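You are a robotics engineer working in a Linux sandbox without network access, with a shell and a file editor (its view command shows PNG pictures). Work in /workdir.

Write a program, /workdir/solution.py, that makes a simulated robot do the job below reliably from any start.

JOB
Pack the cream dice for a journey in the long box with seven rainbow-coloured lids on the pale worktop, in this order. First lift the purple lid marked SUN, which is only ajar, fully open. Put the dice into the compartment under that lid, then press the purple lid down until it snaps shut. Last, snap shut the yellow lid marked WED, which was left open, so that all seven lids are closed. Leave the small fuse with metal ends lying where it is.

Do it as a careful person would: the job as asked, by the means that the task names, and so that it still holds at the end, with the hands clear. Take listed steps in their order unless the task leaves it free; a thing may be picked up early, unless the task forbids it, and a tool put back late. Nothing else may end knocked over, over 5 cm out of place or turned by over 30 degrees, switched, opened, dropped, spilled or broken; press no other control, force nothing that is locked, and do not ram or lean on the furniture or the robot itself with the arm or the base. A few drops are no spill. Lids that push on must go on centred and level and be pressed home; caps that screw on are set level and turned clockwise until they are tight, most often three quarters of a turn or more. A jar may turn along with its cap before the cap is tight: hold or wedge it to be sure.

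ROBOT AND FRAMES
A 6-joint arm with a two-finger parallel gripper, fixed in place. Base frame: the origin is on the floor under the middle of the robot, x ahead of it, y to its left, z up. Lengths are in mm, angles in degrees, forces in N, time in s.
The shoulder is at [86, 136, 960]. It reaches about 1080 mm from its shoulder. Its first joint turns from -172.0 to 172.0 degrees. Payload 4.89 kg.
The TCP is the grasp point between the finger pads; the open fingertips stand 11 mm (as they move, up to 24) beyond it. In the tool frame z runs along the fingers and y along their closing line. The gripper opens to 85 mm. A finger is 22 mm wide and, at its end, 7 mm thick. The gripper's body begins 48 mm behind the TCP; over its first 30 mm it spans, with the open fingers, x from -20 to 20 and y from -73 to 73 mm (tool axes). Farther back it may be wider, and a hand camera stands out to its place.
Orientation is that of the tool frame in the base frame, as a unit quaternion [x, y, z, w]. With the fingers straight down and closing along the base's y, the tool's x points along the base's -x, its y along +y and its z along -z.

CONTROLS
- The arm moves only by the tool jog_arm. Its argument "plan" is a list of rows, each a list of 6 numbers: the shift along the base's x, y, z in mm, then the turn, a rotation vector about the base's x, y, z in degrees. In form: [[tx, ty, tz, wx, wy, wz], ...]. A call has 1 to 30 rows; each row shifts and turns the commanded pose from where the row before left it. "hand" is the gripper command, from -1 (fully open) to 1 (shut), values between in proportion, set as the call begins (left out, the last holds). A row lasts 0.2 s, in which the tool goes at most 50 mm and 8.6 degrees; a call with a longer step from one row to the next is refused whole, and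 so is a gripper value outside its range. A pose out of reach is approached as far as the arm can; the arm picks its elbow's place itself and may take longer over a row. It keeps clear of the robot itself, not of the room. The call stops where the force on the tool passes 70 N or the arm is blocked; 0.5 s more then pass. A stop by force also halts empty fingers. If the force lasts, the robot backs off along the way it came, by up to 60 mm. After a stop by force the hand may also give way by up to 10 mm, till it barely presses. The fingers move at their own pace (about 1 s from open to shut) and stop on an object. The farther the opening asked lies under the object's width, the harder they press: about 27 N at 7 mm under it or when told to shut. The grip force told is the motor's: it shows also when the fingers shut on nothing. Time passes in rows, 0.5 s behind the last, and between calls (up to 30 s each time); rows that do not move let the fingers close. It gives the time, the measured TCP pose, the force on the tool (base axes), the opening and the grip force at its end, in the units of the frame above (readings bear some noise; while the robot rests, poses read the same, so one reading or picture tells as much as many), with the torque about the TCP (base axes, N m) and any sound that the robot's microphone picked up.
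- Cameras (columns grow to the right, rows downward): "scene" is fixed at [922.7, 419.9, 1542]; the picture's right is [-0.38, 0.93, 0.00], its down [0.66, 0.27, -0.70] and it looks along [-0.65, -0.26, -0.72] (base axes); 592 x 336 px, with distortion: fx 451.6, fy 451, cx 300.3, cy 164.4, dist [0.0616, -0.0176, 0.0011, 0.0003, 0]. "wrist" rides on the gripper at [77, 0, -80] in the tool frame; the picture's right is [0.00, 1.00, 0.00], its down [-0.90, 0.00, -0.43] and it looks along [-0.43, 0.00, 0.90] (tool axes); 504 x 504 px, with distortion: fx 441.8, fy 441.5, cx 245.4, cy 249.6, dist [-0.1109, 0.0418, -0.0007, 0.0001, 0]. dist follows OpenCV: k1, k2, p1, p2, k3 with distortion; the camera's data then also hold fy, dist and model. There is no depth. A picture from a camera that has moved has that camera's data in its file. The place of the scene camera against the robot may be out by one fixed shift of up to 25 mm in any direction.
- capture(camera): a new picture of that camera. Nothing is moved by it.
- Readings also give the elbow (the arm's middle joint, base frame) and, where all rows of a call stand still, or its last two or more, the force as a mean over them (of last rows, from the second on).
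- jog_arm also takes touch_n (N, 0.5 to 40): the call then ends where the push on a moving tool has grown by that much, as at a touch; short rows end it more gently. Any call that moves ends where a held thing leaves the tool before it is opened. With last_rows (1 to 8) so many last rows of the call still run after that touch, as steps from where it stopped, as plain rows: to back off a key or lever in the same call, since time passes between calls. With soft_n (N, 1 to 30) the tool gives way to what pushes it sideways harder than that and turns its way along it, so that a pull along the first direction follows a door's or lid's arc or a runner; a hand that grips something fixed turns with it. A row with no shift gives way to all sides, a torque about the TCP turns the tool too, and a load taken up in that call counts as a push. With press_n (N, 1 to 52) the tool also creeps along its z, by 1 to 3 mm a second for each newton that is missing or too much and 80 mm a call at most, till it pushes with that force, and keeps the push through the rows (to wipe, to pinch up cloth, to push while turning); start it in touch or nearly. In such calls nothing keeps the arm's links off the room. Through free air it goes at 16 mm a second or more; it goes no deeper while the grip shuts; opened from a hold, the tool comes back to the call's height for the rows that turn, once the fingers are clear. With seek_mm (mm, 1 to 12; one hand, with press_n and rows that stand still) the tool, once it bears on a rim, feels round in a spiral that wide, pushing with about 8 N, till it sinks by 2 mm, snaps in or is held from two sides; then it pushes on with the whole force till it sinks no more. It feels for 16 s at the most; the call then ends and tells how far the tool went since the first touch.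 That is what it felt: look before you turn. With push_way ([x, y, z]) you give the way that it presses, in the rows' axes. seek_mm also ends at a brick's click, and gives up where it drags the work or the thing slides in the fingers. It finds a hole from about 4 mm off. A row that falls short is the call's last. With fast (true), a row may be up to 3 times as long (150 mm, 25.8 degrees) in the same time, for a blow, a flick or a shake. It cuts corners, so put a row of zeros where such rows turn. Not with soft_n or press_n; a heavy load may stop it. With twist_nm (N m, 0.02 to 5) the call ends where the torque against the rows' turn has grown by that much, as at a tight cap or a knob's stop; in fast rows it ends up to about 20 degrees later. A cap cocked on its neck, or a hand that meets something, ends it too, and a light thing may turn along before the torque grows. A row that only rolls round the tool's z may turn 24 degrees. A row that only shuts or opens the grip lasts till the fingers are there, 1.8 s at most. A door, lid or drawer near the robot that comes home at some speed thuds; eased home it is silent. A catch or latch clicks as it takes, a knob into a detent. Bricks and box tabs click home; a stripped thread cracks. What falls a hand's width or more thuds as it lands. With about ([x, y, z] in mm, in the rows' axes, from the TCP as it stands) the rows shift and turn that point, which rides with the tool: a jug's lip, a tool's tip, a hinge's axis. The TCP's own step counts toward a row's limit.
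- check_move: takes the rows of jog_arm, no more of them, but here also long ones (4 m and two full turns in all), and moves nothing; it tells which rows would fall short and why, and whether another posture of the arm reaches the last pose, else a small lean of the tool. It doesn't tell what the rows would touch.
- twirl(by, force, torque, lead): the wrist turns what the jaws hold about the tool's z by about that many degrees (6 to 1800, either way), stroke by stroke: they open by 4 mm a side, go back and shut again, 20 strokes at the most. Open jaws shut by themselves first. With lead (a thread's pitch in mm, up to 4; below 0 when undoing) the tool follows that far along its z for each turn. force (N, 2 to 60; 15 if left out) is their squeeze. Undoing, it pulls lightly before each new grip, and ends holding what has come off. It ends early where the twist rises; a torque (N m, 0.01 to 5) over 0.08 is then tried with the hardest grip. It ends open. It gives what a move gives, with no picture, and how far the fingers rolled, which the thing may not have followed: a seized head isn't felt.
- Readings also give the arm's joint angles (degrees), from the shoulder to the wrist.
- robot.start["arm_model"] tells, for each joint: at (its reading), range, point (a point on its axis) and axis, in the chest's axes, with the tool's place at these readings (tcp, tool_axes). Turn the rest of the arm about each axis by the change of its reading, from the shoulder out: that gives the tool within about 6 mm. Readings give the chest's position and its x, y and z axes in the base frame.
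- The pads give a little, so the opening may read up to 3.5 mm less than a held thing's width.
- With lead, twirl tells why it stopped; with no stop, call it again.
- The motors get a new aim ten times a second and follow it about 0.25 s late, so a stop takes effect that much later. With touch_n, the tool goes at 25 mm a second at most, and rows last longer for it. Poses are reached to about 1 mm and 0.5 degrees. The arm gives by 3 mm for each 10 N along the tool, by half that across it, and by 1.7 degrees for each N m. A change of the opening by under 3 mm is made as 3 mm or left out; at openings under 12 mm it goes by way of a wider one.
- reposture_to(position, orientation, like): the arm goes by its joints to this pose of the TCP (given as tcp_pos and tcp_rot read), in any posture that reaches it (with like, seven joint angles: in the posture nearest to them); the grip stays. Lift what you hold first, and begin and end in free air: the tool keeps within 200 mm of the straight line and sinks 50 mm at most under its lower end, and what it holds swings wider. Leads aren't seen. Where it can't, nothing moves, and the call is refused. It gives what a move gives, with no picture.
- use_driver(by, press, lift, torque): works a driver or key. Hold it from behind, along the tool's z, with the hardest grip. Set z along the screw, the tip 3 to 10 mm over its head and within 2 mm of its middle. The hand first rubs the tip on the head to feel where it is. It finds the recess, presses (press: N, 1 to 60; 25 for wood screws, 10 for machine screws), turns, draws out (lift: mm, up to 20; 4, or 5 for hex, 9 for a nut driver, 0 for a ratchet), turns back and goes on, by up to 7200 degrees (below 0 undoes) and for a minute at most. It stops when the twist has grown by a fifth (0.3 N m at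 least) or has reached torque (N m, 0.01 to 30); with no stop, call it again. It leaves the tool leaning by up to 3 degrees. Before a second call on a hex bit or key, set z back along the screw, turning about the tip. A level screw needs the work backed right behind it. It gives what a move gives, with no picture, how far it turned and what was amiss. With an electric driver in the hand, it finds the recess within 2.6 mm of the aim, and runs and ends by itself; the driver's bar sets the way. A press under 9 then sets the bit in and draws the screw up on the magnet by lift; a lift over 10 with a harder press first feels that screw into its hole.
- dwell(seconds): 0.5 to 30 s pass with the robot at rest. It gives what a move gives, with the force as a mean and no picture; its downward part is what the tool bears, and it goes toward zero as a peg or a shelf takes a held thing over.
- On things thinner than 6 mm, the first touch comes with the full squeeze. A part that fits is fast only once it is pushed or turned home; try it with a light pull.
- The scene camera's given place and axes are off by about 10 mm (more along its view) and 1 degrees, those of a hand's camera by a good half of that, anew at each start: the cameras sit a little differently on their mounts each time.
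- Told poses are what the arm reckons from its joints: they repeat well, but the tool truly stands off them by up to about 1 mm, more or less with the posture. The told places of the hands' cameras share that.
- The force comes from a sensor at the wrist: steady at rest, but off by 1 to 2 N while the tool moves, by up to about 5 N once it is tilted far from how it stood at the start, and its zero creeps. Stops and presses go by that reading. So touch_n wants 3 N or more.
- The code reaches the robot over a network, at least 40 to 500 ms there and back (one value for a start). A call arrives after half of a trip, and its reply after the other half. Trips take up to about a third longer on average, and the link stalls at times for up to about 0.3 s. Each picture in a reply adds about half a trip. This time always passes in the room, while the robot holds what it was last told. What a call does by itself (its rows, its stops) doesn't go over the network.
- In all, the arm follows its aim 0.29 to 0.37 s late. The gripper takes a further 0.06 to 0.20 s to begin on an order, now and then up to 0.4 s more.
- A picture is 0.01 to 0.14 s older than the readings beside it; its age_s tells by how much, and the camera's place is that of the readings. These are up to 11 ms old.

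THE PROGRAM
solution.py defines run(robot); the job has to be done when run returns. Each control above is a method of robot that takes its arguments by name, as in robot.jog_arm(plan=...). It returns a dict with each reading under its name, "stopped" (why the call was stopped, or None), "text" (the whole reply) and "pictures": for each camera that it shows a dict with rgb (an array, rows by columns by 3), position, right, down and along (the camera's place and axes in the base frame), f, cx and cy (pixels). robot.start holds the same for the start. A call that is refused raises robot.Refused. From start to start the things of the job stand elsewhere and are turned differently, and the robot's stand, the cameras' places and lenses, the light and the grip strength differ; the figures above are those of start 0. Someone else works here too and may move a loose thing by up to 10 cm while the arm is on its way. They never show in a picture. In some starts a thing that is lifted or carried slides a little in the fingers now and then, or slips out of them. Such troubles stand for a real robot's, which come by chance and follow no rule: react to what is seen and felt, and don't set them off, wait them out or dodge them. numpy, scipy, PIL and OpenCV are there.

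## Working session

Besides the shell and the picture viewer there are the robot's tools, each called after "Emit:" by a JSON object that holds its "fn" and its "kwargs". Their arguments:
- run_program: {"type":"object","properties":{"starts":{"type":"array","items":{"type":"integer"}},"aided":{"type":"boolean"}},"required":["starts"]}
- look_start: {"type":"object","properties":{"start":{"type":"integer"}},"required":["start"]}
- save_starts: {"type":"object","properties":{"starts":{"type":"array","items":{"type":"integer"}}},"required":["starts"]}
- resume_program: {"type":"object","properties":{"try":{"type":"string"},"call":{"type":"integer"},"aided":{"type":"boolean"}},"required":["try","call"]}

Start 0 reads:
t: 0.0
tcp_pos: [518.9, 49.4, 1189.0]
tcp_rot: [0.0, 1.0, -0.001, 0.0]
wrist_force: [0.0, 0.0, 0.0]
wrist_torque: [0.0, 0.0, 0.0]
gripper_width: 85.3
grip_force: 0.0
joint angles: [-10.7, -6.4, 0.0, 89.2, 82.9, 90.1, -10.7]
elbow: [15.1, 16.1, 1382.0]
chest position: [0.0, -0.0, 959.8]
chest axes: [[1.0, -0.0002, 0.0], [0.0002, 1.0, 0.0], [0.0, 0.0, 1.0]]
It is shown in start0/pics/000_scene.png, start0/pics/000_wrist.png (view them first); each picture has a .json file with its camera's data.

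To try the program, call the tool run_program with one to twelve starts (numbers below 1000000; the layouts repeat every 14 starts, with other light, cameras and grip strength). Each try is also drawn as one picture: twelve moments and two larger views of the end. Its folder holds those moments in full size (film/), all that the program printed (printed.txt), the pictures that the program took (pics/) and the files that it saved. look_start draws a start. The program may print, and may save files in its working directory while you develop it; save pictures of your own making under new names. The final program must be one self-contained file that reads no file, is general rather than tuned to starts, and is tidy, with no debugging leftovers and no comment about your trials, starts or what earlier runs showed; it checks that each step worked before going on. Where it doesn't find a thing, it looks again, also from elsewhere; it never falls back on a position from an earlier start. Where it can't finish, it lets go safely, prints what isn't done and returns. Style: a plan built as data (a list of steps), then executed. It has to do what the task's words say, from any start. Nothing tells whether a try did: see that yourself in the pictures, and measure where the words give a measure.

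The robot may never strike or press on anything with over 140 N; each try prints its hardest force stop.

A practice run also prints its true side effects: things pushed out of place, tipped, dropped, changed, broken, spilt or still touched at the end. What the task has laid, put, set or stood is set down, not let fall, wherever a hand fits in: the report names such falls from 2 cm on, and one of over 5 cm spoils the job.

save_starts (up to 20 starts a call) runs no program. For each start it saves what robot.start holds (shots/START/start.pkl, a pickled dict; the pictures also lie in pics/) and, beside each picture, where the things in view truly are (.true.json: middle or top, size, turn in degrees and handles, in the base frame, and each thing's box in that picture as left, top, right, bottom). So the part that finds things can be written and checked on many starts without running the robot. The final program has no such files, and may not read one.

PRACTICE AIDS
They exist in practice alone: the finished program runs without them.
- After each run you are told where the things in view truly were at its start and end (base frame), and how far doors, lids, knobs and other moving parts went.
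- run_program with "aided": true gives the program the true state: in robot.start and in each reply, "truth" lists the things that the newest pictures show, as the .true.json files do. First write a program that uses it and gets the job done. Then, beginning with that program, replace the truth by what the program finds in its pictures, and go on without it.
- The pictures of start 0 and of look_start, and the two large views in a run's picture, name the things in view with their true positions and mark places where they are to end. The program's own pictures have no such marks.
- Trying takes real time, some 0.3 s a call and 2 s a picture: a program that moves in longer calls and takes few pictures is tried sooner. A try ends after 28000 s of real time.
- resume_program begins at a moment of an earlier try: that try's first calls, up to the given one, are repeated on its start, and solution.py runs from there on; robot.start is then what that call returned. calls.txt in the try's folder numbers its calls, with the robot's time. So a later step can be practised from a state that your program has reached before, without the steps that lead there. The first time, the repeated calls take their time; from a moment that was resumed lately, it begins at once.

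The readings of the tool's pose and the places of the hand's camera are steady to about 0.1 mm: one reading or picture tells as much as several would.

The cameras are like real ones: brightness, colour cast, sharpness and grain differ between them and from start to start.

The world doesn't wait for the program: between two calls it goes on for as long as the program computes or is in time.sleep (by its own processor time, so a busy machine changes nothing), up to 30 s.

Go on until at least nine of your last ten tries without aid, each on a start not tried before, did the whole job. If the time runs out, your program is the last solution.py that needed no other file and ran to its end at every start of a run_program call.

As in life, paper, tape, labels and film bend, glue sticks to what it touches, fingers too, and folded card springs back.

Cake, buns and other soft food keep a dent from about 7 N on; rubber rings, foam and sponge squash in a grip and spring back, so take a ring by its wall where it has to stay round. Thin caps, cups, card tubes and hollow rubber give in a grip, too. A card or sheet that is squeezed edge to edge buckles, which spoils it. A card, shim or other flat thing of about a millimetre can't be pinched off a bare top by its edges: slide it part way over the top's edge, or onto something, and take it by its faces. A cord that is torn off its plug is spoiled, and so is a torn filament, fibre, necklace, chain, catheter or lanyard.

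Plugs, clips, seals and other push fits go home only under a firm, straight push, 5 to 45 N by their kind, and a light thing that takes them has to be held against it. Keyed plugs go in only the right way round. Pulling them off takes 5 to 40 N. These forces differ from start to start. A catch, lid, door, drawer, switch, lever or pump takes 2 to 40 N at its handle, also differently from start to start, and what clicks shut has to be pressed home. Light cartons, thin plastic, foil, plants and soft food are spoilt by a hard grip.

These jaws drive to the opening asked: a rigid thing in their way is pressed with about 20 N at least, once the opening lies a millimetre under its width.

```bash
cd /workdir; ls -laR . | head -50; cat start0/pics/*.json; nproc; free -g; python3 -c "import cv2, scipy, numpy; print(cv2.__version__, scipy.__version__, numpy.__version__)"; pip list 2>/dev/null | head -80
```

```text
.:
total 16
drwxr-xr-x  4 agent agent 4096 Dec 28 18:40 .
drwxr-xr-x 22 root  root  4096 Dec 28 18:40 ..
drwxr-xr-x  2 agent agent 4096 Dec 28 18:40 pics
drwxr-xr-x  3 agent agent 4096 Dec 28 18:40 start0

./pics:
total 8
drwxr-xr-x 2 agent agent 4096 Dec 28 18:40 .
drwxr-xr-x 4 agent agent 4096 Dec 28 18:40 ..

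./start0:
total 12
drwxr-xr-x 3 agent agent 4096 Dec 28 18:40 .
drwxr-xr-x 4 agent agent 4096 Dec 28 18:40 ..
drwxr-xr-x 2 agent agent 4096 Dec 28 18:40 pics

./start0/pics:
total 668
drwxr-xr-x 2 agent agent   4096 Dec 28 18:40 .
drwxr-xr-x 3 agent agent   4096 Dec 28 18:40 ..
-rw-r--r-- 1 agent agent    274 Jan  1  1970 000_scene.json
-rw-r--r-- 1 agent agent 360244 Jan  1  1970 000_scene.png
-rw-r--r-- 1 agent agent    271 Jan  1  1970 000_wrist.json
-rw-r--r-- 1 agent agent 305681 Jan  1  1970 000_wrist.png
{"position": [922.7, 419.9, 1542.0], "right": [-0.3753, 0.9269, 0.0], "down": [0.6632, 0.2685, -0.6986], "along": [-0.6476, -0.2622, -0.7155], "f": 451.6, "cx": 300.3, "cy": 164.4, "fy": 451.0, "dist": [0.0616, -0.0176, 0.0011, 0.0003, 0], "model": "radial", "age_s": 0.096}{"position": [441.6, 49.6, 1269.0], "right": [0.0009, 1.0, -0.0016], "down": [0.903, -0.0001, 0.4296], "along": [0.4296, -0.0018, -0.903], "f": 441.8, "cx": 245.4, "cy": 249.6, "fy": 441.5, "dist": [-0.1109, 0.0418, -0.0007, 0.0001, 0], "model": "radial", "age_s": 0.048}2
               total        used        free      shared  buff/cache   available
Mem:               3           0           3           0           0           3
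Swap:              0           0           0
4.12.0 1.16.1 2.3.5
```

View /workdir/start0/pics/000_scene.png

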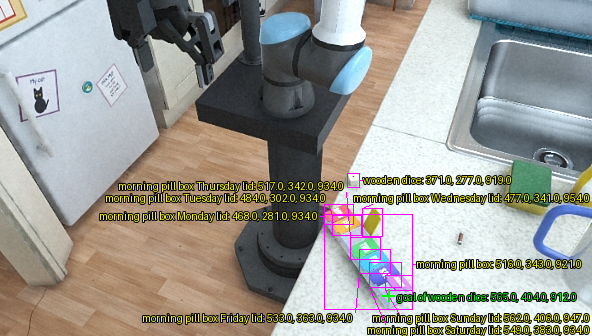

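View /workdir/start0/pics/000_wrist.png

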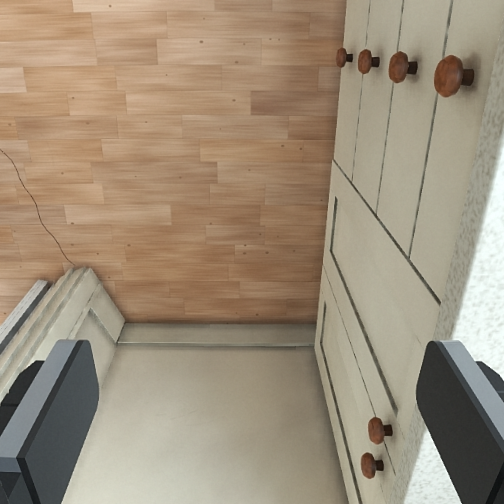

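Emit:
{"fn": "save_starts", "kwargs": {"starts": [0,1,2,3,4,5,6,7,8,9,10,11,12,13]}}

```text
shots/0: start.pkl, pics/000_scene.true.json, pics/000_wrist.true.json
shots/1: start.pkl, pics/000_scene.true.json, pics/000_wrist.true.json
shots/2: start.pkl, pics/000_scene.true.json, pics/000_wrist.true.json
shots/3: start.pkl, pics/000_scene.true.json, pics/000_wrist.true.json
shots/4: start.pkl, pics/000_scene.true.json, pics/000_wrist.true.json
shots/5: start.pkl, pics/000_scene.true.json, pics/000_wrist.true.json
shots/6: start.pkl, pics/000_scene.true.json, pics/000_wrist.true.json
shots/7: start.pkl, pics/000_scene.true.json, pics/000_wrist.true.json
shots/8: start.pkl, pics/000_scene.true.json, pics/000_wrist.true.json
shots/9: start.pkl, pics/000_scene.true.json, pics/000_wrist.true.json
shots/10: start.pkl, pics/000_scene.true.json, pics/000_wrist.true.json
shots/11: start.pkl, pics/000_scene.true.json, pics/000_wrist.true.json
shots/12: start.pkl, pics/000_scene.true.json, pics/000_wrist.true.json
shots/13: start.pkl, pics/000_scene.true.json, pics/000_wrist.true.json
```

```bash
cd /workdir; ls -R shots/0; cat shots/0/pics/000_scene.true.json; echo; cat shots/0/pics/000_wrist.true.json; echo; python3 -c "
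import pickle
d=pickle.load(open('shots/0/start.pkl','rb'))
for k,v in d.items():
    if k=='pictures':
        for c,p in v.items():
            print(c,{a:(b.shape if hasattr(b,'shape') else b) for a,b in p.items()})
    else: print(k,':',v)
"
```

```text
shots/0:
pics
start.pkl

shots/0/pics:
000_scene.json
000_scene.png
000_scene.true.json
000_wrist.json
000_wrist.png
000_wrist.true.json
{"time_s": 0.0, "things": [{"name": "morning pill box Sunday lid", "centre": [562.0, 406.0, 947.0], "handles": [[577.0, 394.0, 958.0]], "moves": "turns", "axis": [-0.62, -0.78, 0.0], "pivot": [548.0, 417.0, 933.0], "now": 35.0, "shut_open": [0.0, 125.0], "box": [385, 275, 412, 290]}, {"name": "wooden dice", "centre": [371.0, 277.0, 919.0], "size": [18.0, 18.0, 18.0], "yaw": -56.0, "tilt": 0, "foot_top_z": [910.0, 928.0], "box": [347, 173, 359, 187]}, {"name": "pill box", "top": [565.0, 404.0, 912.0], "size": [18.0, 32.0], "yaw": 51.0}, {"name": "morning pill box Wednesday lid", "centre": [477.0, 341.0, 954.0], "handles": [[472.0, 345.0, 975.0]], "moves": "turns", "axis": [-0.62, -0.78, 0.0], "pivot": [483.0, 336.0, 933.0], "now": 110.0, "shut_open": [0.0, 125.0], "box": [362, 208, 382, 236]}, {"name": "morning pill box Monday lid", "centre": [468.0, 281.0, 934.0], "handles": [[485.0, 268.0, 933.0]], "moves": "turns", "axis": [-0.62, -0.78, 0.0], "pivot": [451.0, 295.0, 933.0], "now": -0.0, "shut_open": [0.0, 125.0], "box": [324, 204, 353, 224]}, {"name": "morning pill box Tuesday lid", "centre": [484.0, 302.0, 934.0], "handles": [[502.0, 288.0, 933.0]], "moves": "turns", "axis": [-0.62, -0.78, 0.0], "pivot": [467.0, 315.0, 933.0], "now": -0.0, "shut_open": [0.0, 125.0], "box": [332, 215, 361, 235]}, {"name": "morning pill box Thursday lid", "centre": [517.0, 342.0, 934.0], "handles":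 [[534.0, 329.0, 933.0]], "moves": "turns", "axis": [-0.62, -0.78, 0.0], "pivot": [500.0, 356.0, 933.0], "now": -0.0, "shut_open": [0.0, 125.0], "box": [350, 237, 380, 259]}, {"name": "morning pill box", "centre": [516.0, 343.0, 921.0], "size": [184.0, 42.0, 22.0], "yaw": 51.0, "tilt": 0, "foot_top_z": [910.0, 932.0], "box": [324, 214, 412, 309]}, {"name": "morning pill box Friday lid", "centre": [533.0, 363.0, 934.0], "handles": [[550.0, 349.0, 933.0]], "moves": "turns", "axis": [-0.62, -0.78, 0.0], "pivot": [516.0, 376.0, 933.0], "now": -0.0, "shut_open": [0.0, 125.0], "box": [359, 249, 390, 273]}, {"name": "morning pill box Saturday lid", "centre": [549.0, 383.0, 934.0], "handles": [[566.0, 369.0, 933.0]], "moves": "turns", "axis": [-0.62, -0.78, 0.0], "pivot": [532.0, 397.0, 933.0], "now": -0.0, "shut_open": [0.0, 125.0], "box": [369, 262, 401, 287]}]}
{"time_s": 0.0, "things": [{"name": "morning pill box Sunday lid", "centre": [562.0, 406.0, 947.0], "handles": [[577.0, 394.0, 958.0]], "moves": "turns", "axis": [-0.62, -0.78, 0.0], "pivot": [548.0, 417.0, 933.0], "now": 35.0, "shut_open": [0.0, 125.0]}, {"name": "wooden dice", "centre": [371.0, 277.0, 919.0], "size": [18.0, 18.0, 18.0], "yaw": -56.0, "tilt": 0, "foot_top_z": [910.0, 928.0]}, {"name": "pill box", "top": [565.0, 404.0, 912.0], "size": [18.0, 32.0], "yaw": 51.0}, {"name": "morning pill box Wednesday lid", "centre": [477.0, 341.0, 954.0], "handles": [[472.0, 345.0, 975.0]], "moves": "turns", "axis": [-0.62, -0.78, 0.0], "pivot": [483.0, 336.0, 933.0], "now": 110.0, "shut_open": [0.0, 125.0]}, {"name": "morning pill box Monday lid", "centre": [468.0, 281.0, 934.0], "handles": [[485.0, 268.0, 933.0]], "moves": "turns", "axis": [-0.62, -0.78, 0.0], "pivot": [451.0, 295.0, 933.0], "now": -0.0, "shut_open": [0.0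, 125.0]}, {"name": "morning pill box Tuesday lid", "centre": [484.0, 302.0, 934.0], "handles": [[502.0, 288.0, 933.0]], "moves": "turns", "axis": [-0.62, -0.78, 0.0], "pivot": [467.0, 315.0, 933.0], "now": -0.0, "shut_open": [0.0, 125.0]}, {"name": "morning pill box Thursday lid", "centre": [517.0, 342.0, 934.0], "handles": [[534.0, 329.0, 933.0]], "moves": "turns", "axis": [-0.62, -0.78, 0.0], "pivot": [500.0, 356.0, 933.0], "now": -0.0, "shut_open": [0.0, 125.0]}, {"name": "morning pill box", "centre": [516.0, 343.0, 921.0], "size": [184.0, 42.0, 22.0], "yaw": 51.0, "tilt": 0, "foot_top_z": [910.0, 932.0]}, {"name": "morning pill box Friday lid", "centre": [533.0, 363.0, 934.0], "handles": [[550.0, 349.0, 933.0]], "moves": "turns", "axis": [-0.62, -0.78, 0.0], "pivot": [516.0, 376.0, 933.0], "now": -0.0, "shut_open": [0.0, 125.0]}, {"name": "morning pill box Saturday lid", "centre": [549.0, 383.0, 934.0], "handles": [[566.0, 369.0, 933.0]], "moves": "turns", "axis": [-0.62, -0.78, 0.0], "pivot": [532.0, 397.0, 933.0], "now": -0.0, "shut_open": [0.0, 125.0]}]}
stopped : None
text : t: 0.0
tcp_pos: [518.9, 49.4, 1189.0]
tcp_rot: [0.0, 1.0, -0.001, 0.0]
wrist_force: [0.0, 0.0, 0.0]
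wrist_torque: [0.0, 0.0, 0.0]
gripper_width: 85.3
grip_force: 0.0
joint angles: [-10.7, -6.4, 0.0, 89.2, 82.9, 90.1, -10.7]
elbow: [15.1, 16.1, 1382.0]
chest position: [0.0, -0.0, 959.8]
chest axes: [[1.0, -0.0002, 0.0], [0.0002, 1.0, 0.0], [0.0, 0.0, 1.0]]
t : 0.0
tcp_pos : [518.9, 49.4, 1189.0]
tcp_rot : [0.0, 1.0, -0.001, 0.0]
wrist_force : [0.0, 0.0, 0.0]
wrist_torque : [0.0, 0.0, 0.0]
gripper_width : 85.3
grip_force : 0.0
joint angles : [-10.7, -6.4, 0.0, 89.2, 82.9, 90.1, -10.7]
elbow : [15.1, 16.1, 1382.0]
chest position : [0.0, -0.0, 959.8]
chest axes : [[1.0, -0.0002, 0.0], [0.0002, 1.0, 0.0], [0.0, 0.0, 1.0]]
scene {'position': (3,), 'right': (3,), 'down': (3,), 'along': (3,), 'f': 451.6, 'cx': 300.3, 'cy': 164.4, 'fy': 451.0, 'dist': (5,), 'model': 'radial', 'age_s': 0.096, 'rgb': (336, 592, 3)}
wrist {'position': (3,), 'right': (3,), 'down': (3,), 'along': (3,), 'f': 441.8, 'cx': 245.4, 'cy': 249.6, 'fy': 441.5, 'dist': (5,), 'model': 'radial', 'age_s': 0.048, 'rgb': (504, 504, 3)}
arm_model : {'at': [-10.7, -6.37, 0.0, 89.25, 82.86, 90.06, -10.73], 'range': [[-170.0, 170.0], [-95.0, 112.0], [0.0, 0.0], [2.0, 164.0], [-66.0, 273.0], [-170.0, 170.0], [-175.0, 175.0]], 'point': [[60.0, 0.0, 0.0], [85.6, 135.6, 0.0], [85.6, 135.6, 0.0], [15.0, 15.6, 422.4], [397.2, -56.6, 470.9], [420.8, 68.2, 470.9], [519.0, 49.5, 370.9]], 'axis': [[0.0, 0.0, 1.0], [0.1856, 0.9826, 0.0], [0.0, 0.0, 0.0], [0.1856, 0.9826, 0.0], [-0.1856, -0.9826, 0.0], [-0.9826, 0.1856, 0.0003], [-0.0005, -0.001, -1.0]], 'slides': [False, False, False, False, False, False, False], 'tcp': [518.9, 49.4, 228.9], 'tool_axes': [[-1.0, -0.0006, 0.0005], [-0.0006, 1.0, -0.001], [-0.0005, -0.001, -1.0]]}
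```

```bash
cd /workdir; python3 -c "
import pickle, numpy as np, cv2
ims=[];ws=[]
for i in range(14):
    d=pickle.load(open(f'shots/{i}/start.pkl','rb'))
    a=d['pictures']['scene']['rgb'];w=d['pictures']['wrist']['rgb']
    print(i,a.shape,w.shape,d['tcp_pos'],d['pictures']['scene']['position'],d['pictures']['scene']['along'],d['pictures']['scene']['f'])
    a=cv2.resize(a,(592,336)).copy();cv2.putText(a,str(i),(5,25),0,1,(255,0,0),2)
    ims.append(a);ws.append(cv2.resize(w,(300,300)))
ims.append(np.zeros_like(a));ws.append(np.zeros_like(ws[0]))
M=np.vstack([np.hstack(ims[r*3:r*3+3]) for r in range(5)])
cv2.imwrite('m_scene.png',M[...,::-1])
M=np.vstack([np.hstack(ws[r*5:r*5+5]) for r in range(3)])
cv2.imwrite('m_wrist.png',M[...,::-1])
"
```

```text
0 (336, 592, 3) (504, 504, 3) [518.9, 49.4, 1189.0] [ 922.7  419.9 1542. ] [-0.6476 -0.2622 -0.7155] 451.6
1 (336, 592, 3) (504, 504, 3) [318.5, 351.6, 1244.0] [ 996.2  313.6 1645.1] [-0.6056 -0.002  -0.7958] 341.2
2 (336, 592, 3) (504, 504, 3) [239.0, 409.6, 1235.9] [ 557.5 -140.9 1549.2] [-0.1467  0.7381 -0.6585] 451.6
3 (336, 592, 3) (504, 504, 3) [186.0, 436.2, 1225.4] [ 458.2 1020.  1549.9] [-0.0089 -0.7557 -0.6548] 451.6
4 (336, 592, 3) (504, 504, 3) [290.5, 374.4, 1203.7] [ 605.6  -16.6 1620.2] [-0.1479  0.6028 -0.784 ] 451.6
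5 (336, 592, 3) (504, 504, 3) [395.1, 376.0, 1168.0] [ 807.9   81.7 1609.2] [-0.3144  0.543  -0.7787] 451.6
6 (336, 592, 3) (504, 504, 3) [269.5, 421.0, 1203.2] [ 721.7 -161.3 1555.6] [-0.2553  0.7208 -0.6444] 451.6
7 (336, 592, 3) (504, 504, 3) [186.4, 436.2, 1215.5] [ 760.6 -110.9 1525.6] [-0.3744  0.6835 -0.6267] 451.6
8 (336, 592, 3) (504, 504, 3) [371.1, 375.8, 1174.1] [ 561.1  914.7 1529.7] [-0.0101 -0.7122 -0.7019] 451.6
9 (336, 592, 3) (504, 504, 3) [20.7, 474.0, 1182.6] [ 944.8  406.3 1520.5] [-0.7397  0.1882 -0.6461] 378.7
10 (336, 592, 3) (504, 504, 3) [335.1, 195.6, 1235.4] [1021.5  330.9 1636.2] [-0.6385  0.082  -0.7652] 408.6
11 (336, 592, 3) (504, 504, 3) [511.5, 26.8, 1143.7] [ 831.5  842.7 1651.9] [-0.2702 -0.5534 -0.7879] 342.5
12 (336, 592, 3) (504, 504, 3) [424.0, 366.4, 1171.3] [  64.4  770.7 1430. ] [ 0.7197 -0.4904 -0.4914] 451.6
13 (336, 592, 3) (504, 504, 3) [365.6, 440.3, 1162.1] [1003.    -6.7 1487.4] [-0.5331  0.5637 -0.6309] 451.6
```

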